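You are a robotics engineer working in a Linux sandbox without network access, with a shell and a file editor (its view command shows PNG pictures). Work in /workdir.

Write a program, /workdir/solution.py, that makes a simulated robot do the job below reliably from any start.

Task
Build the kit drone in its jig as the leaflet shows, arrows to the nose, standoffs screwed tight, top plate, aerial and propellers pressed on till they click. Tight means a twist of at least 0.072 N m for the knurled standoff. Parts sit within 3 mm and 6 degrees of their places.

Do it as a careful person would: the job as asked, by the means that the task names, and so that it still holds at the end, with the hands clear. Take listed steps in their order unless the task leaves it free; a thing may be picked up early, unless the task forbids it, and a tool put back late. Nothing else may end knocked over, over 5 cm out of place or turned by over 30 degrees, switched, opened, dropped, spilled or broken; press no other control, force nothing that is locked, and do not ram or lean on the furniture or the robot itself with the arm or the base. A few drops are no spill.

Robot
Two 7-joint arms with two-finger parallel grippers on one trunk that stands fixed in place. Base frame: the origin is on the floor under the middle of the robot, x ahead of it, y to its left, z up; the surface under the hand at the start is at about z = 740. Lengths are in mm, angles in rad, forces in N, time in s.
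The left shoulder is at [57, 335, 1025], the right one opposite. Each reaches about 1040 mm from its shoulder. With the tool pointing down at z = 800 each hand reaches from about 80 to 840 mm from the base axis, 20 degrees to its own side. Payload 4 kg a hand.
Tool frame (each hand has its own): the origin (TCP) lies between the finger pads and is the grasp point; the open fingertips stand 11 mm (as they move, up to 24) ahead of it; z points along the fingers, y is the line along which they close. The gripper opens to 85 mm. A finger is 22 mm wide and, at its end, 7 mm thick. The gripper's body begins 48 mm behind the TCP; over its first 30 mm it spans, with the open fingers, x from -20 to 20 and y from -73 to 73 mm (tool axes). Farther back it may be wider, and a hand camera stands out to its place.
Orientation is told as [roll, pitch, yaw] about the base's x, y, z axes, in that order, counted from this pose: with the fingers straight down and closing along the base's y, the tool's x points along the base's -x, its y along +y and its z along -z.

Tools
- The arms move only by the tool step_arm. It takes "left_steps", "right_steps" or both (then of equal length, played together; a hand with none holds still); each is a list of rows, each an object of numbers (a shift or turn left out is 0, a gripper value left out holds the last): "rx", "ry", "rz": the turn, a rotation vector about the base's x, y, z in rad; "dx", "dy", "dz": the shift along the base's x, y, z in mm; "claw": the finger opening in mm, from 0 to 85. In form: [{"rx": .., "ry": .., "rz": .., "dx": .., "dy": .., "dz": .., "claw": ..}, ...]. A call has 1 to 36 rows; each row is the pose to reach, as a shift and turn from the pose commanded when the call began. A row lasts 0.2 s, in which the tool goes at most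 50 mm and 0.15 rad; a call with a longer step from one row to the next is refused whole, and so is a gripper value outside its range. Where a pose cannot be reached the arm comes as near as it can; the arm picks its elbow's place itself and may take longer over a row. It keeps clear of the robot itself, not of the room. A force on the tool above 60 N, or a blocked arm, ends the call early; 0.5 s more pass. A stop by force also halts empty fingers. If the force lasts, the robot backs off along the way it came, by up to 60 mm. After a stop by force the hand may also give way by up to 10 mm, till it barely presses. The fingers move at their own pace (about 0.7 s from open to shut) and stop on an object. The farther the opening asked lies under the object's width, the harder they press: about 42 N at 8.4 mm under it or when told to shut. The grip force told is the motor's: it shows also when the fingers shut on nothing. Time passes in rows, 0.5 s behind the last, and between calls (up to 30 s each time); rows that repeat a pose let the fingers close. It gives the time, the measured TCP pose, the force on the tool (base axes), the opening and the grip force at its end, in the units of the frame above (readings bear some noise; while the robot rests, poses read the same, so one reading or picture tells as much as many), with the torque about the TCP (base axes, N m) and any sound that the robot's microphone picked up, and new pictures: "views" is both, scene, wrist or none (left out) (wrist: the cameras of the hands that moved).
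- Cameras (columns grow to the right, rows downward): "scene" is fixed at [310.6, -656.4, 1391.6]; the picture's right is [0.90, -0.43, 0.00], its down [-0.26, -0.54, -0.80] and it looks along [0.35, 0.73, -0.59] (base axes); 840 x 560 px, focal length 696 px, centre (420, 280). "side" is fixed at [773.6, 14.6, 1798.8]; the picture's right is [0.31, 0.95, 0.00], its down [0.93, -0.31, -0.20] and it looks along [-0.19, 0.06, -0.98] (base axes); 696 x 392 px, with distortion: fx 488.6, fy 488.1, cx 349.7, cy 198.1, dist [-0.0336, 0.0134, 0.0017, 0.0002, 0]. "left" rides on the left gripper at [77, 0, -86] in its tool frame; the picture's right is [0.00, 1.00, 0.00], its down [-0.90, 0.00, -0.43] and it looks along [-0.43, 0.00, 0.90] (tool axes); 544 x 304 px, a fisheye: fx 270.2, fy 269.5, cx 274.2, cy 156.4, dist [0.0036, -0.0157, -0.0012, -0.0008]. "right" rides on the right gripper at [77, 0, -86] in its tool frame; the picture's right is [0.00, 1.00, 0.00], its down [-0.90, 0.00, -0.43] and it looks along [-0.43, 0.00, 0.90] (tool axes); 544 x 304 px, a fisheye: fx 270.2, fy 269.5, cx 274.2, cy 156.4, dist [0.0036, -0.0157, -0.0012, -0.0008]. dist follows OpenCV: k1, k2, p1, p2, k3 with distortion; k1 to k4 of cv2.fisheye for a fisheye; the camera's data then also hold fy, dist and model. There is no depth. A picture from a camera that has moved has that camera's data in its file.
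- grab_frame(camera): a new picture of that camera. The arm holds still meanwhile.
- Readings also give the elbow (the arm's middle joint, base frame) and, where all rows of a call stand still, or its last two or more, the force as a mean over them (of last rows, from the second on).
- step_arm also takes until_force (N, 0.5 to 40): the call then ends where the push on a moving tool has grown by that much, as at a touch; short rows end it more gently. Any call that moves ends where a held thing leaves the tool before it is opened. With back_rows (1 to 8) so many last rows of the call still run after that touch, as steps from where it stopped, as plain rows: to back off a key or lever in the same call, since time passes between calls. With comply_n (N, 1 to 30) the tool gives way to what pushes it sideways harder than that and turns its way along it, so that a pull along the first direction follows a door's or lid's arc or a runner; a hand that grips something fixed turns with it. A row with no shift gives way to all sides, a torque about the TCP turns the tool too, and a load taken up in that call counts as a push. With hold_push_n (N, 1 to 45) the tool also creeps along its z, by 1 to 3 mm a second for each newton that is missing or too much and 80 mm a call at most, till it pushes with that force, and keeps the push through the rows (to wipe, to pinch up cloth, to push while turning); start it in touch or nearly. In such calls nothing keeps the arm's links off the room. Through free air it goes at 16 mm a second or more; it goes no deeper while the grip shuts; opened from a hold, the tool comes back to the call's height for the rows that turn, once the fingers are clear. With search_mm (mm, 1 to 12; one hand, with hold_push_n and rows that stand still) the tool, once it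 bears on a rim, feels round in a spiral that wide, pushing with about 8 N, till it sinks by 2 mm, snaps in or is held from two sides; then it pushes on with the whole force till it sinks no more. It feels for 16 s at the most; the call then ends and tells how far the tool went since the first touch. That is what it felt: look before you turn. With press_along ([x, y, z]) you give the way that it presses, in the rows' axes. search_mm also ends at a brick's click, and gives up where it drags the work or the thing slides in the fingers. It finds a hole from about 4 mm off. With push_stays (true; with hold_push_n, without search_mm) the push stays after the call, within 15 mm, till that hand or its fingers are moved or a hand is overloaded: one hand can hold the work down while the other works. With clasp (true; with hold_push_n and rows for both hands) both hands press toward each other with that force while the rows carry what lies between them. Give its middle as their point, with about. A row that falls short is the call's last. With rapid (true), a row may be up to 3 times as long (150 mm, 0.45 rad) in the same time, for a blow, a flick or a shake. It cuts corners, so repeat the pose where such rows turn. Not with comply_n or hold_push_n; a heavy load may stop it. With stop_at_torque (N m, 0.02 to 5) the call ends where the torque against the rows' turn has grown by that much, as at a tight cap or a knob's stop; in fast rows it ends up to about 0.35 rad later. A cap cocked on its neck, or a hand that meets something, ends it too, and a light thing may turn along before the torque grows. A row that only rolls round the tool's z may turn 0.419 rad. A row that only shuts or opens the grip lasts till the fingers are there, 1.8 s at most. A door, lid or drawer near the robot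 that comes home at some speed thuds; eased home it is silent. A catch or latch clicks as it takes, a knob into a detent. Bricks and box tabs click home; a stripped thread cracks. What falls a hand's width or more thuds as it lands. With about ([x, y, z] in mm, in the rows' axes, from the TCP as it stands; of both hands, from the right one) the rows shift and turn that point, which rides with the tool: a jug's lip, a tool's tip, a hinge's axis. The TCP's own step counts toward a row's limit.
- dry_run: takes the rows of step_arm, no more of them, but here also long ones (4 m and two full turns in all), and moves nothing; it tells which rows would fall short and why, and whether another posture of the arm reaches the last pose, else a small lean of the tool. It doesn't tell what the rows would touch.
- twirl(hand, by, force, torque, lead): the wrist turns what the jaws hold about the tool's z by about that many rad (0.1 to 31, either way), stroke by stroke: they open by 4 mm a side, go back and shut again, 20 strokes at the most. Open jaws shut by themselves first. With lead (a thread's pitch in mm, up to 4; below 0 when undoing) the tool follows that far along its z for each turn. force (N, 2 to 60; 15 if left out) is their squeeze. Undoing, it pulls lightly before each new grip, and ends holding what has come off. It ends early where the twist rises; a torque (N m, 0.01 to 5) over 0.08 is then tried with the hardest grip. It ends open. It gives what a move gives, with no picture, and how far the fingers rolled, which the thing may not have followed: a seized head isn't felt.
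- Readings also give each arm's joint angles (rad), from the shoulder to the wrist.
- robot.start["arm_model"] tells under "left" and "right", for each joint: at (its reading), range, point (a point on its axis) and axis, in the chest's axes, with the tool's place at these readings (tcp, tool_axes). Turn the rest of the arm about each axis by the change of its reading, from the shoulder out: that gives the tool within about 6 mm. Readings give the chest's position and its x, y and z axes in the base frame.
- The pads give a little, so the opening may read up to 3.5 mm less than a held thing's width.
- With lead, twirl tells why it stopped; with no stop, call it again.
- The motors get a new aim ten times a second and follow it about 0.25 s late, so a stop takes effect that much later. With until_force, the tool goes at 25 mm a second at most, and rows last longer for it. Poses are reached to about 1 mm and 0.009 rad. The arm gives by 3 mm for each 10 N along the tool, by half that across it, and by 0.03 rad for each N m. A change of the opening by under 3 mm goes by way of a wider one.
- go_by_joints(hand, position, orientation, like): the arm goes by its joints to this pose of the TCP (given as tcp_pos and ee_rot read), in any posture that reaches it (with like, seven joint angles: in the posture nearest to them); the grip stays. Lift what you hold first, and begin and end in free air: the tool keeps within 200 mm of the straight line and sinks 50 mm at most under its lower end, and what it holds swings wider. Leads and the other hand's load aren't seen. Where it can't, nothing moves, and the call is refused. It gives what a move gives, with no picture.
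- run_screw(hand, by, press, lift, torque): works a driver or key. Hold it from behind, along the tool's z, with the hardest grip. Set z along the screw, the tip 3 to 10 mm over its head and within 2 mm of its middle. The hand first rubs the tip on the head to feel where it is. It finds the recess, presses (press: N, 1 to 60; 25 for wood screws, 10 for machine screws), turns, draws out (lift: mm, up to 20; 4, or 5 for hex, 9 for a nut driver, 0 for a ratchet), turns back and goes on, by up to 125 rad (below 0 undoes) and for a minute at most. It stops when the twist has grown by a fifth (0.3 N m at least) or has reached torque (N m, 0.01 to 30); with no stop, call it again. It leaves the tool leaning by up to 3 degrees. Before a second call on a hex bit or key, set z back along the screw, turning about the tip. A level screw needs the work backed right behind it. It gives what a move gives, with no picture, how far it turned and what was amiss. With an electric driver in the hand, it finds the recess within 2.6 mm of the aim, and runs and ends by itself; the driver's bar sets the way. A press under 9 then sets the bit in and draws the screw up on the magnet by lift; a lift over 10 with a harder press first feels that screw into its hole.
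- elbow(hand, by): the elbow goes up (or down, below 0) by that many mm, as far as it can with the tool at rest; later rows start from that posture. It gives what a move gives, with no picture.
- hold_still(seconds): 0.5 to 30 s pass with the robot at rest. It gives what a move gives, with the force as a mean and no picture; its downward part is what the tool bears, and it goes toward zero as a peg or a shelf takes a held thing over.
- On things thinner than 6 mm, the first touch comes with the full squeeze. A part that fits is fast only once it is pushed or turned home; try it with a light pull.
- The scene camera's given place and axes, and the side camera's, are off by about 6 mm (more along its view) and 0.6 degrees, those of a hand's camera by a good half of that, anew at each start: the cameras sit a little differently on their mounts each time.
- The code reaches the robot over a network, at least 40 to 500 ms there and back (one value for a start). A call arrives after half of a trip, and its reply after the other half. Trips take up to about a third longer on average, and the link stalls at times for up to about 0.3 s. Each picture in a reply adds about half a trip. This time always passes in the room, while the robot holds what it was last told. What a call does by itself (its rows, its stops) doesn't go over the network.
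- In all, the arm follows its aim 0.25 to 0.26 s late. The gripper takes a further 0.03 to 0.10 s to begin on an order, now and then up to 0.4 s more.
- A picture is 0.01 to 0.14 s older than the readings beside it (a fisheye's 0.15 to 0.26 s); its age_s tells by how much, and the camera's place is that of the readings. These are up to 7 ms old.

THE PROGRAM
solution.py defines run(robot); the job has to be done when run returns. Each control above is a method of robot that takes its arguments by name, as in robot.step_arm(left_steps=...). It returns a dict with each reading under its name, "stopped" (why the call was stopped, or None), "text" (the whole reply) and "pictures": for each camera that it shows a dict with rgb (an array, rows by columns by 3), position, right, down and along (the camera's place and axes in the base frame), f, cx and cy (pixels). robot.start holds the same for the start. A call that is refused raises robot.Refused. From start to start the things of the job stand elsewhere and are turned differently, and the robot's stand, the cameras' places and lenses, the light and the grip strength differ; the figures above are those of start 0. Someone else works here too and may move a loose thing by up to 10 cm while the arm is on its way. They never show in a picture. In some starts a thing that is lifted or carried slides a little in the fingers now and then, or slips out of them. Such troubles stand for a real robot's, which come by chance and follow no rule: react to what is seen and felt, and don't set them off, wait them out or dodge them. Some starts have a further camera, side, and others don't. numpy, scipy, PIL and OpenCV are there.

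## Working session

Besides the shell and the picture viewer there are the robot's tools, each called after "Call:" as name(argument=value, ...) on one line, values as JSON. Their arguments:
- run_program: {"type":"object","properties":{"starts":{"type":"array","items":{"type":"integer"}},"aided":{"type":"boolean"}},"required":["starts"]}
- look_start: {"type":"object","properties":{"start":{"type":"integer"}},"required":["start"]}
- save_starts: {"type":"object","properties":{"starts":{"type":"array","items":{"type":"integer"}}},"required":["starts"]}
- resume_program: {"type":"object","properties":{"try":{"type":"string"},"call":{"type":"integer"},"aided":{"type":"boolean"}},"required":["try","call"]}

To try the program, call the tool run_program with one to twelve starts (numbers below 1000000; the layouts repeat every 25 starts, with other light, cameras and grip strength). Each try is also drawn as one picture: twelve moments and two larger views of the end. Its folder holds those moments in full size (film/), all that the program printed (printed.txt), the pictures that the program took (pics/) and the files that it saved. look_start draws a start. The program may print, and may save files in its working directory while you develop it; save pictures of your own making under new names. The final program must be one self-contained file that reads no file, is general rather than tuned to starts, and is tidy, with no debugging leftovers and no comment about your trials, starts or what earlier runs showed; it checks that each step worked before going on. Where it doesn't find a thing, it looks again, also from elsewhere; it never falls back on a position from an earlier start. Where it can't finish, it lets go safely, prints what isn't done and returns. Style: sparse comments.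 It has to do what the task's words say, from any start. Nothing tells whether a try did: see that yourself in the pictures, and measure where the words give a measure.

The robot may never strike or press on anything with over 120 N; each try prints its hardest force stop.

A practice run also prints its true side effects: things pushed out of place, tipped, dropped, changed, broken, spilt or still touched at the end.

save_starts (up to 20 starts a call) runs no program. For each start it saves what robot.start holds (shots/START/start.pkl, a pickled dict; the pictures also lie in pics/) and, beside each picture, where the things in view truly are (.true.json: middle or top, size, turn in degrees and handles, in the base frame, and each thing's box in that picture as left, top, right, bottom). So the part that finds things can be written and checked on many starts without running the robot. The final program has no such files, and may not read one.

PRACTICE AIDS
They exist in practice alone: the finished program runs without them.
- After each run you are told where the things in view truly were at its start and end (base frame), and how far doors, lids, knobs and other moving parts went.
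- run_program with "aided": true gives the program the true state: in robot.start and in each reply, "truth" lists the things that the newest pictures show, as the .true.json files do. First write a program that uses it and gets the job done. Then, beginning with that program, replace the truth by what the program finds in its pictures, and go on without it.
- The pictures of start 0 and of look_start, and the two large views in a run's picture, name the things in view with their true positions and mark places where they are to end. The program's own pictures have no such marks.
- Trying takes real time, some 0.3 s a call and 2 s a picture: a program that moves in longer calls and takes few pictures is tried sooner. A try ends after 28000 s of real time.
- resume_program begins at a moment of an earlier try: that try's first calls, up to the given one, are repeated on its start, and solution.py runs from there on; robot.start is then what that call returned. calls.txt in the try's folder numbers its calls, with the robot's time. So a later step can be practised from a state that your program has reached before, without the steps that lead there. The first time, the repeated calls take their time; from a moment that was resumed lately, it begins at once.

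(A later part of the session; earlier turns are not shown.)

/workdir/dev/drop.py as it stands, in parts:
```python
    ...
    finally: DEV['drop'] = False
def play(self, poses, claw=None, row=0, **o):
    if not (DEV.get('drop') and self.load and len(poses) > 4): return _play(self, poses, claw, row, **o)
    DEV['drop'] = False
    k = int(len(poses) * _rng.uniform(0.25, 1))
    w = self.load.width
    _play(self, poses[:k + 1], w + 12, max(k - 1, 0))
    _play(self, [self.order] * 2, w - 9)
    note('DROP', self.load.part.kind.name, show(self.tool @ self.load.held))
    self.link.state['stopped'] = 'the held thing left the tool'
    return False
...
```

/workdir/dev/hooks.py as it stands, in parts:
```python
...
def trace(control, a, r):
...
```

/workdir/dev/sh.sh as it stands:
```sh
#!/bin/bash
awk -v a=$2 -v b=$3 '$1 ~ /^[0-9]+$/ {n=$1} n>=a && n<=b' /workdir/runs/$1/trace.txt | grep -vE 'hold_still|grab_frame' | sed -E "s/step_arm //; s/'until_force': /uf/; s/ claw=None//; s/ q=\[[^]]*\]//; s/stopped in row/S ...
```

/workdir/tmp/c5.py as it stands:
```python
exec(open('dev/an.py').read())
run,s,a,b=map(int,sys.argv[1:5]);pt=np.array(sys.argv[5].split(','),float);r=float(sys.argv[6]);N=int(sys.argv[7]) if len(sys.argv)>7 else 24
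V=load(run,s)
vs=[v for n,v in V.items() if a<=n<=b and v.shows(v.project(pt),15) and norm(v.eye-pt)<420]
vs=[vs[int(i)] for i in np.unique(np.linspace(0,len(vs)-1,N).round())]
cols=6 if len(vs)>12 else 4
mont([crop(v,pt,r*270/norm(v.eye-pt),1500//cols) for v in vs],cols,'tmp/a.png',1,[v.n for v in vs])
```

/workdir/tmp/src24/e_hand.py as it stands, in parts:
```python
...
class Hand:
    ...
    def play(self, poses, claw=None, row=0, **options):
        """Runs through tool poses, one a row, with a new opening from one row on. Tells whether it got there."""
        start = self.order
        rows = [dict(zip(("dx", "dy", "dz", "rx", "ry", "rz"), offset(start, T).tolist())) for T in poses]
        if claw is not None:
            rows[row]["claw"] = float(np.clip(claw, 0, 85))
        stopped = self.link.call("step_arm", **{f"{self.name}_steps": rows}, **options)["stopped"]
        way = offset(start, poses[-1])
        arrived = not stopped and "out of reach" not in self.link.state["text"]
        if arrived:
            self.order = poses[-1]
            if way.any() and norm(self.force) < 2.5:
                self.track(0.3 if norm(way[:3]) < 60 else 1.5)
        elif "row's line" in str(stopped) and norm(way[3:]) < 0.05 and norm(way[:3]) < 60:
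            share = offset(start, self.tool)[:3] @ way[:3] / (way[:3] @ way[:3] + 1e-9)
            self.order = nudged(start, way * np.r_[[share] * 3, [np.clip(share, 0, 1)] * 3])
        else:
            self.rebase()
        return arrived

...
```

View /workdir/tmp/a.png

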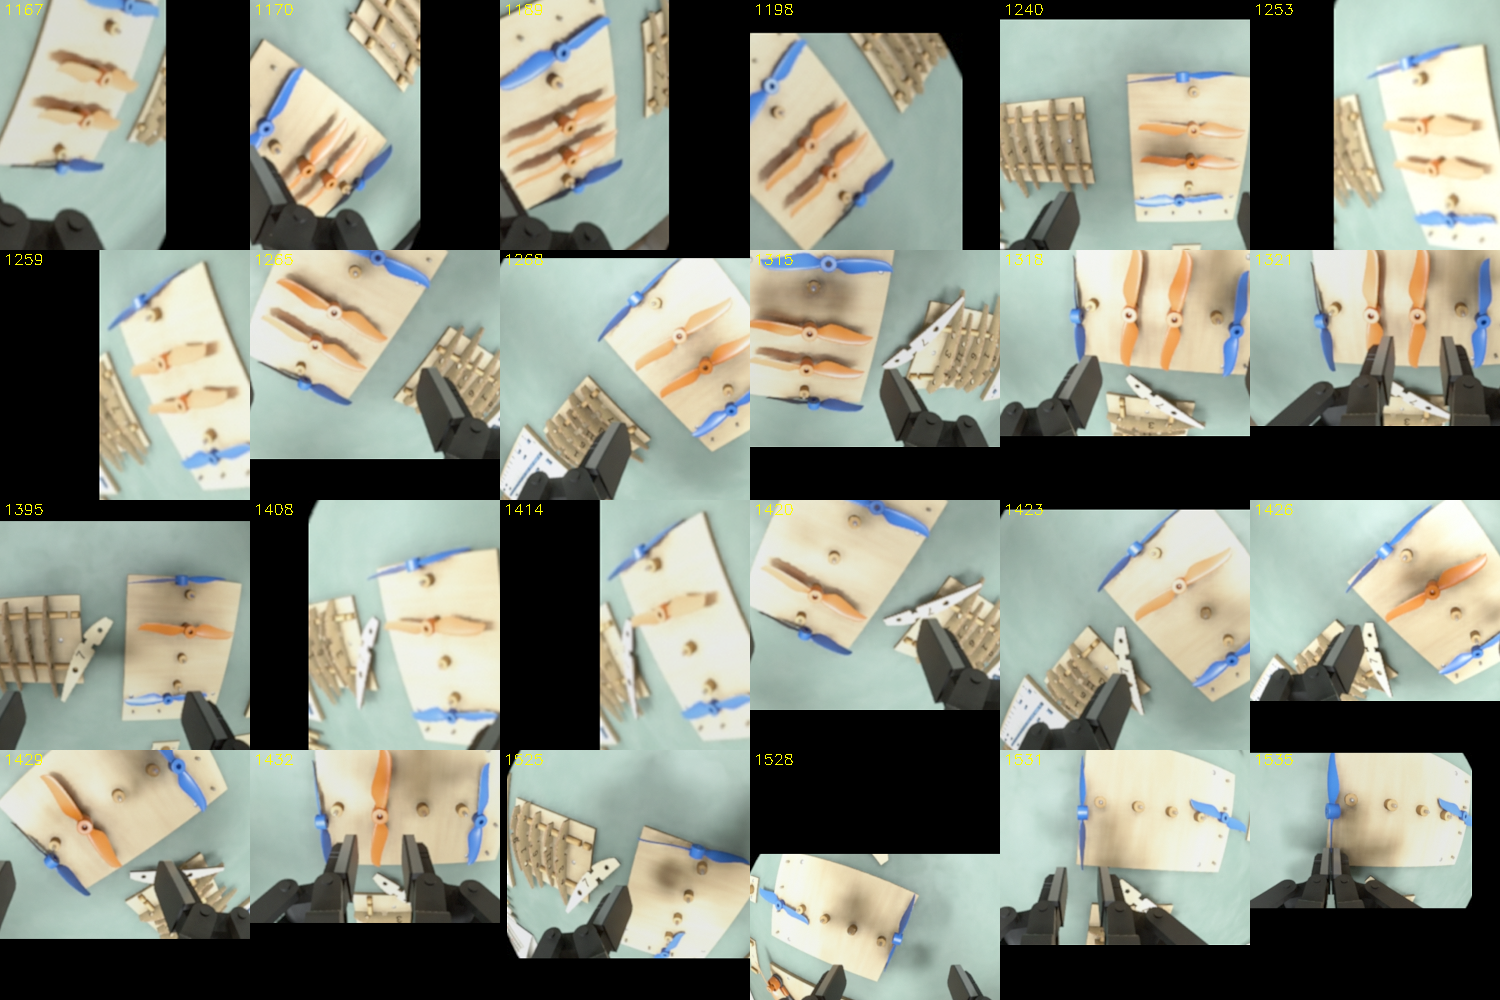

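```bash
cd /workdir && awk '$1 ~ /^[0-9]+$/ {n=$1} n>=1268 && n<=1314' runs/026_start303/trace.txt | grep -vE 'hold_still|grab_frame' | sed -E "s/step_arm //; s/'until_force': /uf/; s/ claw=None//; s/stopped in row/ST/; s/ t=[0-9.]+//; s/ \{\}//; s/, /,/g; s/  +/ /g; s/ M=\[[^]]*\]//" | cut -c1-260
```

```text
# stock blue propeller 0.86 [ 661.43 -380.76 745.68] yaw=89.9 tilt=0.0
# stock blue propeller 0.66 [ 515.9 -381.08 752.74] yaw=100.4 tilt=89.1
# stock orange propeller 0.59 [ 602.6 -369.85 755.69] yaw=90.4 tilt=0.0
# stock orange propeller 0.44 [ 567.59 -371. 749.48] yaw=92.8 tilt=38.9
# stock aerial 0.62 [ 780.64 -312.99 742.6 ] yaw=32.7 tilt=84.2
1269 right n=5 d=[193.84 74.81 -50.84] claw=85.0 p=[800.6,-296.5,825.8] r=[0.079,-0.122,-0.539] F=[0.3,-0.7,0.6] o=85.1 g=0.0 q=[-0.044,1.196,-0.372,0.574,0.368,1.264,2.445] 
1272 right n=18 d=[-0.04 0.07 -0.03] claw=85.0 p=[798.9,-295.9,824.5] r=[0.124,0.082,-2.128] F=[0.0,0.3,0.4] o=85.1 g=0.1 q=[0.052,1.161,0.028,0.609,-0.026,1.225,0.972] 
# spot aerial True 0.67 [ 781.55 -313.72 740.52] yaw=21.3 tilt=81.9 [ 0.91 -0.72 -2.08]
# plan aerial right 7.62 6.79 w=15.6
1275 right n=11 d=[31.17 12.61 -6.35] claw=29.6 p=[830.8,-282.4,819.7] r=[0.005,0.621,-2.574] F=[-0.2,-0.7,-0.9] o=29.9 g=0.0 q=[-0.175,1.033,-0.209,1.134,-0.394,0.517,0.977] 
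# hover aerial 0.66 [-0.5 0.92 0.01 0.01 -0.01 -1.5 ]
1278 right n=11 {uf4} d=[ -0.01 -0.04 -50.2 ] p=[830.2,-282.3,776.2] r=[0.005,0.62,-2.574] F=[-0.6,0.5,0.3] o=29.9 g=0.1 q=[-0.188,1.103,-0.241,1.143,-0.394,0.443,1.016] ST 11 (right hand): the force on the tool changed by as much as was asked; the commanded p
# SETBACK a finger met something beside the aerial
1279 right n=2 d=[0. 0. 0.] claw=41.9 p=[830.2,-282.3,776.4] r=[0.005,0.621,-2.575] F=[-0.4,0.2,0.1] o=41.8 g=0.1 
1280 right n=5 d=[-19.62 -12.46 32.55] p=[811.4,-295.1,808.5] r=[0.005,0.621,-2.575] F=[-0.1,0.2,-0.4] o=41.8 g=0.1 q=[-0.227,1.019,-0.257,1.227,-0.393,0.452,1.025] 
1281 right n=7 d=[-22.79 -0.56 13.24] p=[788.8,-295.7,822.0] r=[0.246,0.173,-2.112] F=[-0.2,0.4,0.2] o=85.0 g=0.1 q=[0.061,1.0,0.045,1.014,-0.059,0.831,0.998] 
1284 right n=14 d=[-0.08 0.01 -0.01] claw=85.0 p=[788.4,-295.7,821.5] r=[-0.183,0.239,2.525] F=[0.2,-0.8,0.5] o=85.0 g=0.1 q=[0.201,1.014,0.377,1.028,-0.426,0.864,-0.401] 
# spot aerial True 0.65 [ 779.61 -312.65 744.85] yaw=-138.6 tilt=86.3 [-1.94 1.07 4.32]
# plan aerial right 4.47 1.94 w=15.6
1287 right n=13 d=[40.26 23.07 0.86] claw=29.6 p=[828.5,-270.9,825.3] r=[0.399,0.138,-2.575] F=[-0.1,-0.2,1.0] o=29.5 g=0.1 q=[0.318,1.157,0.382,0.721,-0.028,1.016,0.344] 
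# hover aerial 0.55 [ 1.48 -0.55 -0. 0. -0. 1.43]
1290 right n=11 {uf4} d=[ 0.15 -1.63 -52.5 ] p=[828.5,-273.6,770.7] r=[0.398,0.134,-2.576] F=[0.3,0.2,1.9] o=29.5 g=0.1 q=[0.316,1.225,0.377,0.752,-0.03,0.927,0.323] 
1291 right n=2 d=[0. 0. 0.] claw=6.6 p=[828.3,-274.1,770.4] r=[0.389,0.136,-2.578] F=[0.3,-0.3,0.2] o=15.5 g=18.4 
# taken aerial 0.45 15.6 15.5 1293
1294 right n=5 {uf15} d=[ 0. 0. 25.] p=[828.9,-274.0,795.6] r=[0.389,0.136,-2.578] F=[-0.2,-0.6,-0.2] o=15.5 g=17.9 q=[0.307,1.194,0.368,0.733,-0.03,0.974,0.339] 
1295 right n=33 {uf5} d=[-153.68 120.33 45.16] p=[674.6,-154.4,840.3] r=[-3.096,1.494,1.616] F=[0.3,-0.3,1.1] o=15.5 g=17.7 q=[-0.45,1.606,-0.653,0.894,-0.857,1.456,2.283] 
# hold aerial 0.69 False 1297
# sight 0.52 [-0.32 -0.26 -0.33 0.03 0.17 -0.34]
1298 right n=3 {uf4} d=[-0.43 -0.17 -8.92] p=[674.3,-154.0,831.2] r=[-3.098,1.494,1.614] F=[0.7,0.5,1.4] o=15.5 g=18.3 
1299 right n=14 {uf4} d=[ 0.07 0.19 -15.64] p=[674.9,-153.9,824.1] r=[-3.105,1.494,1.606] F=[-0.5,0.1,0.3] o=15.5 g=18.6 q=[-0.442,1.641,-0.649,0.859,-0.85,1.466,2.29] ST 10 (right hand): the force on the tool changed by as much as was asked; the commanded pos
# peck aerial [0 0] [ 0.34 -0.57 4.61] [-0.5 0.1 0.3] thud
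1300 right n=1 d=[ 0. 0. -3.] p=[675.0,-154.1,824.1] r=[-3.102,1.492,1.611] F=[-0.7,-0.2,3.6] o=15.5 g=18.0 
1301 right n=1 d=[-0.68 0.03 -3. ] p=[674.7,-154.3,823.0] r=[3.122,1.489,1.55] F=[0.6,-1.1,5.1] o=15.5 g=17.9 
1302 right n=1 d=[-0.38 0.23 -3. ] p=[674.8,-154.5,822.0] r=[3.103,1.485,1.531] F=[-0.5,-0.9,9.2] o=15.5 g=18.0 
1303 right n=1 d=[-0.48 0.43 -3. ] p=[674.6,-154.0,818.5] r=[3.086,1.485,1.513] F=[0.1,0.0,7.8] o=15.5 g=18.0 heard: snap
1304 right n=2 d=[ 1.91 -1.18 6.4 ] p=[675.0,-153.6,818.6] r=[-3.123,1.494,1.588] F=[0.2,0.9,1.0] o=15.5 g=18.3 
1305 right n=2 d=[0. 0. 0.] claw=29.6 p=[674.5,-154.8,818.6] r=[-3.123,1.494,1.588] F=[0.6,0.1,-0.9] o=29.5 g=0.0 
1306 right n=4 d=[ -0.14 -34.89 -2.71] p=[674.0,-188.4,816.0] r=[-3.126,1.494,1.585] F=[-0.3,-0.1,0.2] o=29.5 g=0.0 the right forearm leant on something,up to 8 N
1307 right n=24 {uf5} d=[ 0.38 58.93 56.97] p=[674.5,-130.1,873.7] r=[-0.002,0.002,-0.27] F=[0.0,-0.1,-0.6] o=85.2 g=0.0 q=[0.251,0.965,-0.164,0.881,0.14,1.306,2.489] the right forearm leant on something,up to 4 N
1310 right n=12 d=[ 0.02 0.02 -0.04] claw=85.0 p=[674.3,-130.1,873.6] r=[0.0,0.0,-1.869] F=[-0.4,0.5,0.9] o=85.2 g=0.1 q=[0.379,0.953,0.173,0.897,-0.147,1.3,1.033] 
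# inspect aerial 0.64 [-0.31 -0.3 0.26 -0.02 -0.02 1.35]
# CHECKPOINT 14 call 1312 t 2895.8
# plan orange propeller right 0.02 0.00 w=13.7
1313 right n=9 d=[ -71.8 -239.9 -32.36] claw=85.0 p=[602.5,-370.7,841.6] r=[-0.005,0.004,-3.056] F=[-0.7,0.0,-0.2] o=85.2 g=0.1 q=[0.162,0.775,0.429,1.447,-0.361,0.997,0.442] 
```

```bash
cd /workdir && cat > dev/notes.sh <<'E'
#!/bin/bash
# notes.sh RUN from to : notes with call numbers between checkpoints
awk -v a="CHECKPOINT $2 " -v b="CHECKPOINT $3 " '$1 ~ /^[0-9]+$/ {n=$1} index($0,a){f=1} index($0,b){f=0} f && /^# / && !/^# stock/ {print n, substr($0,3)} f && /leant|struck|knock/ {print n, "!!", substr($0,index($0," g=")+0)}' /workdir/runs/$1/trace.txt | sed -E 's/  +/ /g; s/q=\[[^]]*\]//' | cut -c1-${4:-130}
E
chmod +x dev/notes.sh; dev/notes.sh 026_start219 12 14 | head -70
```

```text
852 CHECKPOINT 12 call 852 t 2057.1
852 plan top plate left 0.47 0.36 w=52
858 spot top plate True 0.83 [723.22 -3.8 751.95] yaw=-88.0 tilt=0.0 [-0.2 0.06 0.28]
858 plan top plate left 0.43 0.36 w=52
861 hover top plate 0.69 [-0.26 0.04 -0. -0.01 0. -0.04]
865 taken top plate 0.69 52.0 52.0 865
869 hold top plate 0.92 False 869
869 sight 0.63 [ 0.49 -0.2 -0.04 -0.02 -0.03 0.38]
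871 peck top plate [0 0] [0.09 0.19 0.41] [-0.6 0.2 5.8] snap
880 inspect top plate 0.78 [ 0.43 0.07 0.56 -0.02 0.02 0.5 ]
880 CHECKPOINT 13 call 880 t 2109.0
880 plan aerial right 0.31 0.18 w=15.6
887 spot aerial True 0.76 [ 720.65 -165.21 747.77] yaw=0.8 tilt=0.0 [-0.03 0.06 -0.16]
887 plan aerial right 0.19 0.18 w=15.6
890 hover aerial 0.69 [ 0.22 -0.13 -0. -0.01 0.01 -2.25]
894 taken aerial 0.67 15.6 15.4 894
897 DROP aerial [624.14 70.43 795.99] yaw=22.6 tilt=0.3
897 SETBACK the right hand did not get through (the held thing left the tool)
897 plan aerial left 0.11 0.01 w=15.6
904 spot aerial True 0.60 [620.75 65.69 769.7 ] yaw=119.4 tilt=98.9 [-3.39 -4.74 24.76]
907 spot aerial True 0.60 [620.62 66.98 771.69] yaw=122.2 tilt=101.4 [-0.13 1.3 1.99]
907 plan aerial left 1.73 1.69 w=15.6
910 hover aerial 0.62 [ 0.49 0.45 -0. -0. -0. 0.61]
914 taken aerial 0.46 15.6 15.6 914
918 hold aerial 0.24 [ 0.99 0. 5.51 -0. -4.13 0. ] 918
918 SETBACK the aerial has slid in the fingers
924 plan aerial left 0.04 0.00 w=15.6
930 spot aerial True 0.73 [404.74 20.32 744.07] yaw=-151.6 tilt=85.7 [46.37 34.64 5.58]
930 plan aerial left 0.53 0.36 w=15.6
933 hover aerial 0.64 [-0.05 -0.02 -0. 0. -0.01 0.16]
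937 taken aerial 0.52 15.6 15.7 937
941 hold aerial 0.74 False 941
941 sight 0.20 [ 0.5 0.22 -0.01 -0.02 -0.03 0.38]
943 peck aerial [0 0] [ 0.29 0.19 -3.36] [ 0.1 -0.7 -0.3] snap
959 inspect aerial 0.24 [ 0.9 0.45 5.76 0. -0. -5.89]
959 plan aerial left 0.01 0.00 w=15.6
965 spot aerial True 0.47 [629.94 47.36 741.4 ] yaw=-5.4 tilt=0.0 [ 4.18 -22.91 -21.3 ]
968 spot aerial True 0.45 [629.52 47.12 741.59] yaw=2.1 tilt=0.0 [-0.42 -0.25 0.19]
974 spot aerial False 0.48 [630.44 50.31 741.15] yaw=-1.7 tilt=3.5 [ 0.5 2.95 -0.25]
974 SETBACK the aerial was not where it had been
1035 plan aerial right 0.19 0.08 w=15.6
1041 spot aerial True 0.71 [625.02 79.06 750.75] yaw=-8.2 tilt=29.1 [ 0.71 -0.35 -0.1 ]
1041 plan aerial left 0.20 0.00 w=15.6
1045 hover aerial 0.72 [-0.43 0.14 -0. 0. 0. 0.63]
1049 taken aerial 0.58 15.6 15.7 1049
1053 hold aerial 1.06 False 1053
1053 sight 0.24 [ 0.5 0.22 -0.01 -0.02 -0.03 0.38]
1055 peck aerial [0 0] [ 0.52 -0.8 -2.72] [0.9 0.4 0.9] snap
1072 inspect aerial 0.73 [ 0.84 -1.43 -7.37 -0. -0.02 6.75]
1072 plan aerial left 0.00 0.00 w=15.6
1078 spot aerial True 0.69 [625.58 68.69 749.97] yaw=122.6 tilt=0.0 [-0.12 0.29 0.4 ]
1078 plan aerial left 0.00 0.00 w=15.6
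1081 hover aerial 0.62 [ 0.27 0.02 0. -0. -0.01 -3.47]
1085 taken aerial 0.57 15.6 16.0 1085
1099 inspect aerial 0.09 [ 1.56 -2.34 4.44 -0. 0. 5.41]
1099 plan aerial left 0.00 0.00 w=15.6
1105 spot aerial True 0.67 [616.38 77.63 751.37] yaw=10.2 tilt=90.3 [-10.04 10.14 -10. ]
1105 plan aerial left 1.41 1.00 w=15.6
1108 hover aerial 0.69 [ 1.3 -2.67 0.01 0. -0.01 2.88]
1112 taken aerial 0.49 15.6 15.8 1112
1116 hold aerial 0.63 False 1116
1116 sight 0.14 [ 0.5 0.22 -0.01 -0.02 -0.03 0.38]
1118 peck aerial [0 0] [-0.02 -0.01 -3.12] [-1.2 -0.2 0.4] snap
1134 inspect aerial 0.10 [-0.93 0.04 1.99 0. -0. -0.68]
1134 plan aerial left 0.00 0.00 w=15.6
1140 spot aerial True 0.48 [624.05 45.93 741.53] yaw=4.9 tilt=0.0 [ 0.12 -23.93 -17.4 ]
1143 spot aerial True 0.44 [624.11 46.46 741.85] yaw=13.5 tilt=0.0 [0.06 0.53 0.32]
1149 spot aerial False 0.56 [622.61 51.46 741.92] yaw=0.6 tilt=5.0 [-1.44 5.53 0.4 ]
1149 SETBACK the aerial was not where it had been
1149 plan aerial left 0.05 0.02 w=15.6
```

```bash
cd /workdir && dev/sh.sh 026_start219 894 924 200; python3 tmp/c5.py 26 219 880 945 600,70,770 130 12
```

```text
# taken aerial 0.67 15.6 15.4 894
895 right n=5 {uf15} d=[ 0. 0. 25.] p=[719.4,-163.8,854.8] r=[0.0,-0.15,-0.386] F=[-1.0,0.3,0.4] M=[0.01,-0.01,-0.02] o=15.4 g=30.4 
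896 right n=12 d=[-96.35 234.39 23.98] p=[623.0,71.3,876.8] r=[-0.005,-0.145,0.005] F=[-0.3,0.2,1.2] M=[0.03,0.0,0.03] o=27.4 g=0.0 
897 right n=2 d=[0. 0. 0.] claw=6.6 p=[623.2,70.9,877.0] r=[-0.003,-0.145,0.003] F=[0.1,0.0,-0.7] M=[0.0,0.0,-0.04] o=6.6 g=0.1 
# DROP aerial [624.14 70.43 795.99] yaw=22.6 tilt=0.3
# SETBACK the right hand did not get through (the held thing left the tool)
# plan aerial left 0.11 0.01 w=15.6
898 right n=15 d=[-203.19 -629.88 121.53] p=[420.2,-558.0,1001.4] r=[-0.002,0.003,-1.252] F=[0.3,0.4,-0.1] M=[-0.01,-0.03,0.0] o=6.6 g=0.0 
899 left n=13 d=[ 204.28 -489.43 -139.14] claw=85.0 p=[627.3,73.9,861.3] r=[-0.003,-0.002,-2.217] F=[-0.4,-0.7,-1.2] M=[0.01,-0.02,-0.01] o=85.1 g=0.1 
902 left n=12 d=[-0.12 -0.15 -0.03] claw=85.0 p=[624.5,70.6,860.7] r=[-0.004,0.002,2.475] F=[0.1,-0.6,0.1] M=[-0.04,-0.03,0.02] o=85.1 g=0.1 
# spot aerial True 0.60 [620.75 65.69 769.7 ] yaw=119.4 tilt=98.9 [-3.39 -4.74 24.76]
905 left n=12 d=[-23.95 24.16 -16.71] claw=85.0 p=[601.0,95.3,844.2] r=[-0.007,-0.002,0.892] F=[-0.5,1.0,0.5] M=[0.02,0.0,0.01] o=85.1 g=0.0 
# spot aerial True 0.60 [620.62 66.98 771.69] yaw=122.2 tilt=101.4 [-0.13 1.3 1.99]
# plan aerial left 1.73 1.69 w=15.6
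908 left n=18 d=[-14.8 37.38 -12.47] claw=29.6 p=[586.2,131.8,832.4] r=[0.52,0.716,2.477] F=[-0.1,0.4,-0.3] M=[0.02,0.03,0.02] o=29.1 g=0.1 
# hover aerial 0.62 [ 0.49 0.45 -0. -0. -0. 0.61]
911 left n=11 {uf4} d=[ -0.07 0.08 -50.16] p=[586.2,130.9,780.8] r=[0.518,0.716,2.477] F=[-0.1,-0.6,0.5] M=[0.01,0.05,0.0] o=29.1 g=0.0 
912 left n=2 d=[0. 0. 0.] claw=6.6 p=[586.2,131.0,781.1] r=[0.518,0.716,2.477] F=[0.9,0.9,0.3] M=[-0.01,0.0,0.0] o=15.6 g=28.5 
# taken aerial 0.46 15.6 15.6 914
915 left n=5 {uf15} d=[ 0. 0. 25.] p=[585.8,132.8,806.1] r=[0.513,0.71,2.477] F=[1.0,2.8,-0.4] M=[0.16,0.07,0.08] o=15.6 g=28.8 
916 left n=28 d=[ 21.07 -80.22 41.15] p=[606.9,52.5,847.6] r=[-0.01,-1.0,0.794] F=[-0.2,-0.2,0.7] M=[-0.02,0.04,0.02] o=15.6 g=28.2 
# hold aerial 0.24 [ 0.99 0. 5.51 -0. -4.13 0. ] 918
# SETBACK the aerial has slid in the fingers
919 left n=13 d=[-257.52 -70.86 -14.67] p=[349.7,-18.6,832.6] r=[0.002,-0.794,0.527] F=[-0.3,-0.2,-0.5] M=[-0.01,0.02,-0.02] o=15.6 g=28.9 
920 left n=9 {uf3} d=[ -0.01 -0.02 -20.99] p=[349.2,-19.8,810.9] r=[0.002,-0.792,0.527] F=[-0.6,-1.1,0.0] M=[-0.02,-0.01,-0.01] o=15.6 g=28.2 
921 left n=2 d=[0. 0. 0.] claw=29.6 p=[349.3,-19.6,810.8] r=[0.002,-0.792,0.527] F=[-0.1,-0.4,-0.5] M=[-0.02,-0.02,0.01] o=29.5 g=0.1 
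922 left n=4 d=[-21.53 -12.45 24.62] p=[327.9,-30.9,836.1] r=[0.0,-0.791,0.524] F=[-0.2,0.5,-0.5] M=[-0.03,0.01,-0.01] o=29.5 g=0.0 
923 left n=2 d=[0. 0. 0.] claw=41.5 p=[328.0,-31.2,835.9] r=[0.002,-0.792,0.525] F=[0.2,0.5,0.2] M=[0.03,-0.01,0.02] o=41.1 g=0.0 
924 left n=5 d=[-24.61 -14.22 28.14] p=[303.8,-46.1,865.3] r=[0.0,-0.79,0.525] F=[0.2,-0.4,0.1] M=[0.01,-0.01,-0.04] o=41.1 g=0.1 
# plan aerial left 0.04 0.00 w=15.6
```

View /workdir/tmp/a.png

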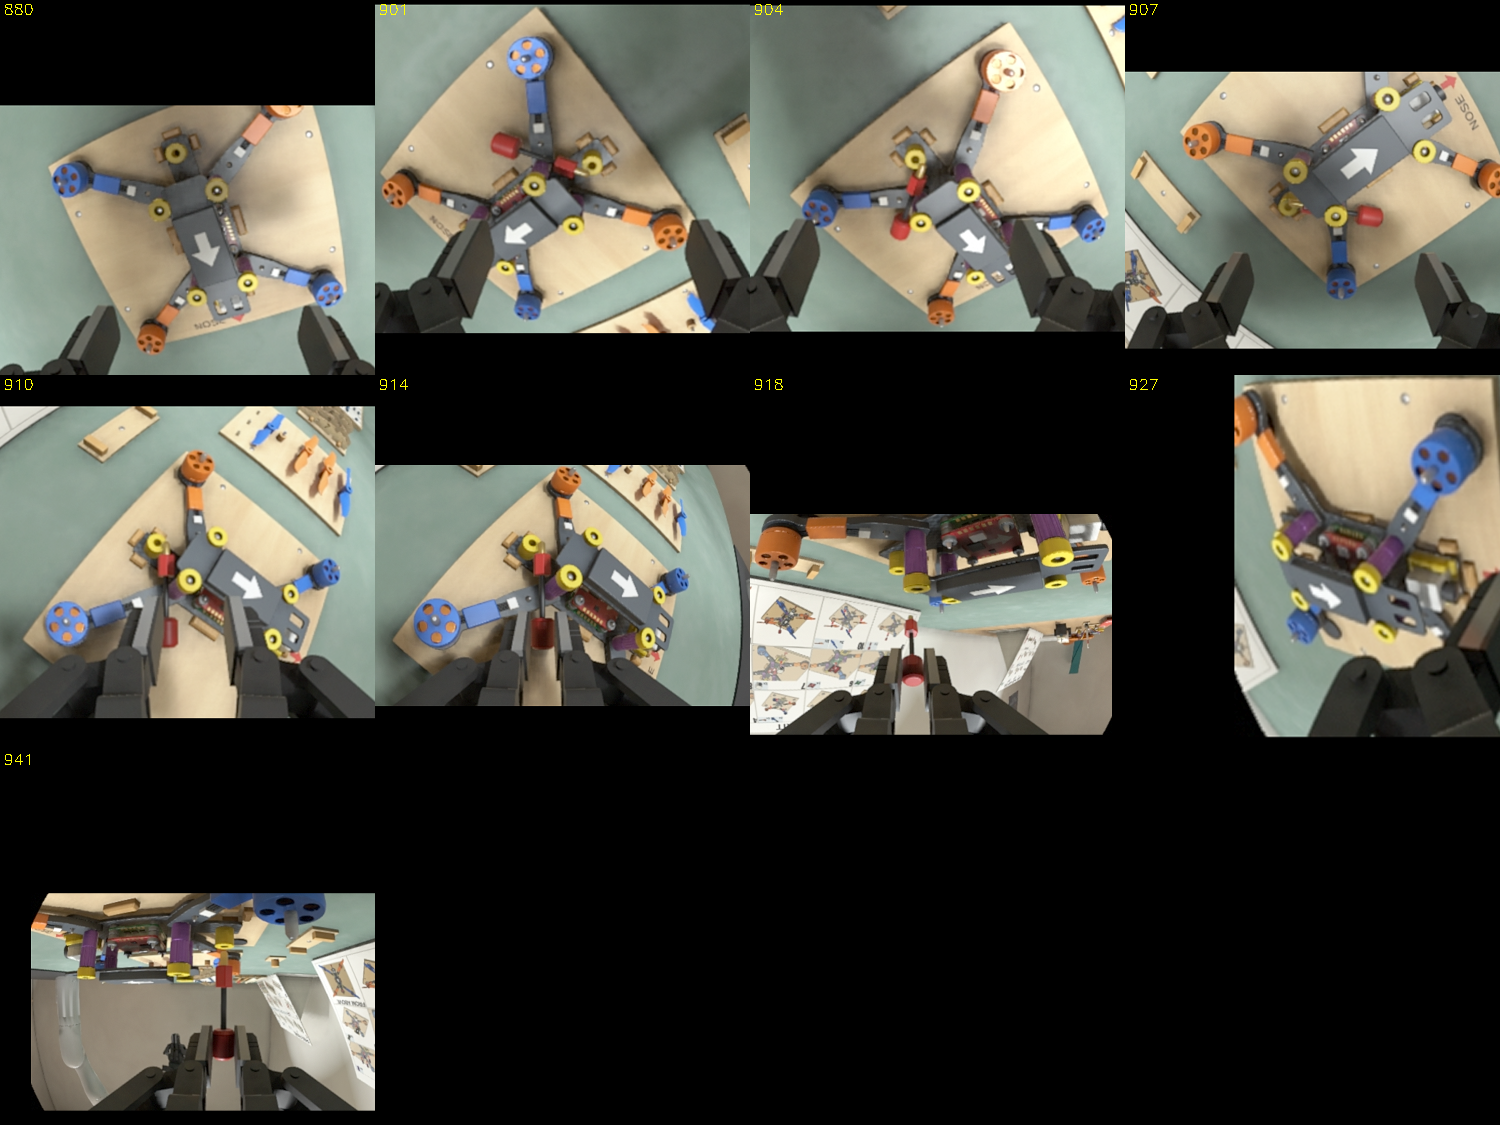

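```bash
cd /workdir && dev/notes.sh 026_start309 12 13 | head -40; echo; grep -E "GAVE|CHECKPOINT 1[4-7]" runs/026_start212/trace.txt; dev/notes.sh 026_start212 16 18 | head -80
```

```text
735 CHECKPOINT 12 call 735 t 1639.6
735 plan top plate right 0.36 0.18 w=52
742 spot top plate True 0.84 [721.54 -58.24 751.99] yaw=-83.7 tilt=0.0 [-0.16 0.23 0.06]
742 plan top plate right 0.25 0.18 w=52
745 hover top plate 0.73 [ 0.16 -0.17 -0. -0.02 -0.01 0.02]
749 taken top plate 0.72 52.0 51.9 749
752 DROP top plate [574.12 15.44 823.88] yaw=-173.1 tilt=0.7
752 SETBACK the right hand did not get through (the held thing left the tool)
760 spot top plate True 0.29 [518.82 -14.25 759.77] yaw=68.7 tilt=0.0 [-55.3 -29.69 14.82]
763 spot top plate True 0.63 [594.01 11.91 777.91] yaw=-143.1 tilt=53.5 [19.89 -3.53 32.95]
763 plan top plate right 6.98 6.94 w=67.80994557981194
766 hover top plate 0.73 [-0.19 0.04 0.03 -0.05 -0. -0.13]
770 taken top plate 0.15 67.8 59.4 770
770 SETBACK the fingers did not close well on the top plate
778 spot top plate True 0.75 [601.29 16.05 777.68] yaw=-137.1 tilt=53.2 [ 7.28 4.15 -0.23]
778 plan top plate right 5.84 5.75 w=62.84051448033688
781 hover top plate 0.61 [ 0.36 -0.02 0.04 0.02 0.02 0.18]
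785 taken top plate 0.31 62.8 54.4 785
785 SETBACK the fingers did not close well on the top plate
851 spot top plate True 0.70 [597.57 13.35 778.06] yaw=-140.2 tilt=53.8 [0.39 0.23 0.08]
851 plan top plate right 5.18 5.07 w=60.59084615043241
854 hover top plate 0.62 [-0.03 -0.1 0.01 -0.02 -0. 0.08]
858 taken top plate 0.33 60.6 51.5 858
858 SETBACK the fingers did not close well on the top plate
866 spot top plate True 0.67 [594.8 11.44 778.09] yaw=-144.1 tilt=54.5 [-2.77 -1.91 0.03]
866 plan top plate right 6.98 6.91 w=67.83746476888314
869 hover top plate 0.74 [-0.11 -0.07 0.03 -0.04 -0.01 -0.1 ]
873 taken top plate 0.15 67.8 59.6 873
873 SETBACK the fingers did not close well on the top plate
881 spot top plate True 0.73 [601.54 14.21 778.56] yaw=-141.8 tilt=56.8 [6.74 2.77 0.47]
881 plan top plate right 8.32 8.24 w=66.67078500150683
884 hover top plate 0.72 [ 0.47 -0.06 0.01 -0.02 -0.01 -0.11]
888 taken top plate 0.22 66.7 58.3 888
888 SETBACK the fingers did not close well on the top plate
954 spot top plate True 0.69 [604.15 18.51 777.71] yaw=-134.4 tilt=53.8 [ 0.17 0.05 -0.3 ]
954 plan top plate left 6.50 6.34 w=61.62571733547861
958 hover top plate 0.60 [-0.26 -0. 0.03 0. -0. 0.06]
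962 taken top plate 0.18 61.6 53.1 962
962 SETBACK the fingers did not close well on the top plate
970 spot top plate True 0.63 [600.94 14.31 778.69] yaw=-140.2 tilt=56.2 [-3.21 -4.2 0.97]

# CHECKPOINT 14 call 1056 t 2578.7
# CHECKPOINT 15 call 1086 t 2649.6
# CHECKPOINT 16 call 1137 t 2763.0
# CHECKPOINT 17 call 1205 t 2932.6
# GAVE UP blue propeller
1137 CHECKPOINT 16 call 1137 t 2763.0
1137 plan blue propeller right 0.06 0.00 w=13.7
1143 spot blue propeller True 0.86 [ 477.01 -220.46 756.04] yaw=89.7 tilt=0.0 [-0.25 -0.22 -0.68]
1143 plan blue propeller right 0.04 0.00 w=13.7
1146 hover blue propeller 0.84 [-0.03 -0.17 0. 0.01 -0.01 -0.08]
1150 taken blue propeller 0.78 13.7 13.8 1150
1153 DROP blue propeller [484.36 -60.38 814.89] yaw=55.1 tilt=0.2
1153 SETBACK the right hand did not get through (the held thing left the tool)
1161 spot blue propeller True 0.81 [ 505.97 -120.45 744.91] yaw=68.1 tilt=15.2 [ 21.61 -60.07 -0.38]
1161 plan blue propeller left 0.68 0.53 w=13.7
1165 hover blue propeller 0.83 [-0.02 0.32 -0. -0. 0.01 -0.04]
1169 taken blue propeller 0.81 13.7 14.6 1169
1175 plan blue propeller left 0.03 0.01 w=13.7
1181 spot blue propeller True 0.80 [348.75 -38.47 740.48] yaw=87.3 tilt=0.1 [-0.19 0.3 -0.06]
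1181 plan blue propeller left 0.04 0.00 w=13.7
1184 hover blue propeller 0.75 [ 0.07 0.05 -0.02 0. -0.02 -0.07]
1188 taken blue propeller 0.69 13.7 14.0 1188
1192 hold blue propeller 0.78 False 1192
1192 sight 0.56 [-0.68 0.26 -0.22 -0.01 -0.01 -0.8 ]
1194 peck blue propeller [0 0] [0.19 0.28 0.98] [ 0.2 -0.2 -1.2] snap
1205 inspect blue propeller 0.58 [-0.15 0.49 1.11 -0.02 0.01 0.2 ]
1205 CHECKPOINT 17 call 1205 t 2932.6
1211 spot blue propeller True 0.82 [ 608.36 -221.72 746.26] yaw=84.0 tilt=0.0 [ 0.03 0.22 -0.12]
1211 plan blue propeller right 2.42 2.24 w=0
1214 hover blue propeller 0.74 [ 0. -0.25 -0. 0. -0.01 -0.01]
1218 taken blue propeller 0.32 0.0 1.7 1218
1235 spot blue propeller True 0.85 [ 361.73 -219.52 739.71] yaw=75.3 tilt=0.0 [ 9.55 1.07 -1.85]
1235 plan blue propeller right 0.42 0.18 w=13.7
1238 hover blue propeller 0.83 [-0.07 -0.03 -0.01 0. -0.01 -0.06]
1242 taken blue propeller 0.73 13.7 14.2 1242
1245 DROP blue propeller [447.34 -36.53 827.6 ] yaw=165.6 tilt=7.1
1245 SETBACK the right hand did not get through (the held thing left the tool)
1247 plan blue propeller left 0.73 0.39 w=13.7
1254 spot blue propeller True 0.71 [417.35 -57.09 762.99] yaw=-24.0 tilt=161.0 [-29.99 -20.55 17.7 ]
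1254 plan blue propeller left 5.47 5.46 w=0
1257 hover blue propeller 0.76 [ 0.42 0.05 0.02 0.01 0. -0.23]
1261 taken blue propeller 0.01 0.0 0.0 1261
1273 SETBACK the left hand did not get through (None)
1276 SETBACK the left hand did not get through (None)
1279 SETBACK the left hand did not get through (None)
1282 SETBACK the left hand did not get through (None)
1285 SETBACK the left hand did not get through (None)
1288 SETBACK the left hand did not get through (None)
1291 SETBACK the left hand did not get through (None)
1293 GAVE UP blue propeller
1294 SETBACK the left hand did not get through (None)
1297 SETBACK the left hand did not get through (None)
1300 SETBACK the left hand did not get through (None)
1303 SETBACK the left hand did not get through (None)
1306 SETBACK the left hand did not get through (None)
1309 SETBACK the left hand did not get through (None)
1312 SETBACK the left hand did not get through (None)
1315 SETBACK the left hand did not get through (None)
1318 SETBACK the left hand did not get through (None)
1321 SETBACK the left hand did not get through (None)
```

```bash
cd /workdir && cat > dev/full.sh <<'E'
#!/bin/bash
awk -v a=$2 -v b=$3 '$1 ~ /^[0-9]+$/ {n=$1} n>=a && n<=b' /workdir/runs/$1/trace.txt | grep -vE 'hold_still|grab_frame' | sed -E "s/step_arm //; s/'until_force': /uf/; s/ claw=None//; s/stopped in row/ST/; s/ t=[0-9.]+//; s/ \{\}//; s/, /,/g; s/  +/ /g; s/ M=\[[^]]*\]//" | cut -c1-${4:-260}
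E
chmod +x dev/full.sh; dev/full.sh 026_start212 1254 1280 420
```

```text
# spot blue propeller True 0.71 [417.35 -57.09 762.99] yaw=-24.0 tilt=161.0 [-29.99 -20.55 17.7 ]
# plan blue propeller left 5.47 5.46 w=0
1255 left n=3 d=[ -5.72 -24.31 6.87] claw=29.0 p=[441.9,-60.0,836.8] r=[0.002,-0.147,-0.11] F=[-0.2,0.2,0.8] o=28.6 g=0.1 
# hover blue propeller 0.76 [ 0.42 0.05 0.02 0.01 0. -0.23]
1258 left n=10 {uf4} d=[ 0.04 -0.09 -49.98] p=[442.5,-60.2,786.1] r=[0.002,-0.147,-0.112] F=[-0.2,-1.1,-0.3] o=28.6 g=0.1 q=[0.529,0.869,-0.546,1.588,0.75,0.799,1.826] 
1259 left n=2 d=[0. 0. 0.] claw=0.0 p=[442.6,-60.3,786.4] r=[0.002,-0.147,-0.112] F=[0.3,-0.9,-0.9] o=0.0 g=18.0 
# taken blue propeller 0.01 0.0 0.0 1261
1262 left n=5 {uf15} d=[ 0. 0. 25.] p=[442.3,-60.2,812.8] r=[0.002,-0.147,-0.112] F=[1.1,0.3,0.8] o=0.0 g=18.3 q=[0.513,0.831,-0.576,1.573,0.719,0.853,1.857] 
1263 left n=15 d=[ -93.98 -111.23 -22.43] p=[348.8,-172.4,790.3] r=[0.79,-0.046,-1.065] F=[0.9,-0.3,-0.6] o=0.0 g=17.6 q=[1.229,1.141,-0.403,1.197,1.105,1.447,2.206] 
1264 left n=9 {uf3} d=[ -0.02 0.03 -21.03] p=[348.5,-172.2,768.6] r=[0.79,-0.046,-1.065] F=[-0.5,0.0,0.0] o=0.0 g=17.7 q=[1.234,1.176,-0.394,1.194,1.115,1.424,2.183] 
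1265 left n=2 d=[0. 0. 0.] claw=14.0 p=[348.5,-172.2,768.5] r=[0.79,-0.046,-1.065] F=[-0.2,-0.1,0.4] o=14.1 g=0.0 
1266 left n=1 d=[-3.18 -1.59 3.52] p=[345.4,-173.3,772.0] r=[0.79,-0.046,-1.065] F=[-0.1,0.5,0.8] o=14.1 g=0.0 
1267 left n=2 d=[0. 0. 0.] claw=23.1 p=[345.4,-173.4,772.1] r=[0.79,-0.046,-1.065] F=[0.3,1.0,-0.3] o=22.7 g=0.1 
1268 left n=1 d=[-3.18 -1.58 3.52] p=[341.8,-174.9,775.9] r=[0.79,-0.046,-1.065] F=[-0.9,0.5,0.6] o=22.7 g=0.0 
1269 left n=2 d=[0. 0. 0.] claw=31.7 p=[341.8,-175.0,776.1] r=[0.79,-0.046,-1.065] F=[0.3,-0.5,-0.9] o=32.2 g=0.1 
1270 left n=1 d=[-3.18 -1.58 3.52] p=[338.9,-177.2,780.1] r=[0.789,-0.046,-1.065] F=[0.5,-0.4,-0.6] o=32.2 g=0.0 
1271 left n=2 d=[0. 0. 0.] claw=41.2 p=[338.9,-177.2,780.0] r=[0.79,-0.046,-1.065] F=[0.1,-1.0,0.3] o=40.9 g=0.0 
1272 left n=4 d=[-22.27 -11.07 24.63] p=[339.0,-177.2,780.0] r=[0.79,-0.046,-1.065] F=[-0.4,-0.4,-0.2] o=40.9 g=0.0 left hand out of reach,approached as far as the arm can: row 1 (row 1: the arm would meet the other arm; short by 8.0 mm and 0.0 rad)
1273 left n=25 {uf5} d=[ 80.91 737.68 219.78] p=[338.9,-177.3,780.0] r=[0.79,-0.046,-1.065] F=[0.3,0.3,0.0] o=40.9 g=0.1 q=[1.236,1.169,-0.435,1.18,1.126,1.466,2.185] left hand out of reach,approached as far as the arm can: row 1 (row 1: the arm would meet the other arm; short by 24.0 mm and 0.0 rad)
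# SETBACK the left hand did not get through (None)
1274 left n=2 d=[0. 0. 0.] claw=52.9 p=[338.9,-177.3,780.0] r=[0.79,-0.046,-1.065] F=[-0.3,-0.5,-0.1] o=52.7 g=0.1 
1275 left n=5 d=[-25.5 -12.59 28.13] p=[338.9,-177.3,780.0] r=[0.79,-0.046,-1.065] F=[0.0,-1.2,0.2] o=52.7 g=0.1 q=[1.236,1.169,-0.435,1.18,1.126,1.466,2.185] left hand out of reach,approached as far as the arm can: row 1 (row 1: the arm would meet the other arm; short by 8.0 mm and 0.0 rad)
1276 left n=25 {uf5} d=[ 81.01 737.78 219.78] p=[338.9,-177.2,781.1] r=[0.79,-0.046,-1.065] F=[0.1,-1.0,0.6] o=52.7 g=0.1 q=[1.234,1.168,-0.435,1.18,1.126,1.468,2.185] left hand out of reach,approached as far as the arm can: row 1 (row 1: the arm would meet the other arm; short by 24.0 mm and 0.0 rad)
# SETBACK the left hand did not get through (None)
1277 left n=2 d=[0. 0. 0.] claw=64.7 p=[338.9,-177.2,781.2] r=[0.79,-0.046,-1.065] F=[0.3,0.1,0.2] o=64.9 g=0.0 
1278 left n=5 d=[-25.5 -12.59 28.13] p=[338.9,-177.2,781.2] r=[0.79,-0.046,-1.065] F=[-0.6,0.4,-0.4] o=64.9 g=0.0 q=[1.234,1.168,-0.435,1.18,1.126,1.468,2.185] left hand out of reach,approached as far as the arm can: row 1 (row 1: the arm would meet the other arm; short by 8.0 mm and 0.0 rad)
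1279 left n=36 {uf5} d=[ 12.11 330.02 94.59] p=[338.9,-177.2,781.2] r=[0.79,-0.046,-1.065] F=[0.2,0.2,-1.5] o=64.9 g=0.0 q=[1.234,1.168,-0.435,1.18,1.126,1.468,2.185] left hand out of reach,approached as far as the arm can: row 1 (row 1: the arm would meet the other arm; short by 27.0 mm and 0.0 rad)
# SETBACK the left hand did not get through (None)
1280 left n=2 d=[0. 0. 0.] claw=76.9 p=[339.1,-177.2,781.6] r=[0.791,-0.047,-1.065] F=[0.3,-0.2,2.2] o=76.8 g=0.1 
```

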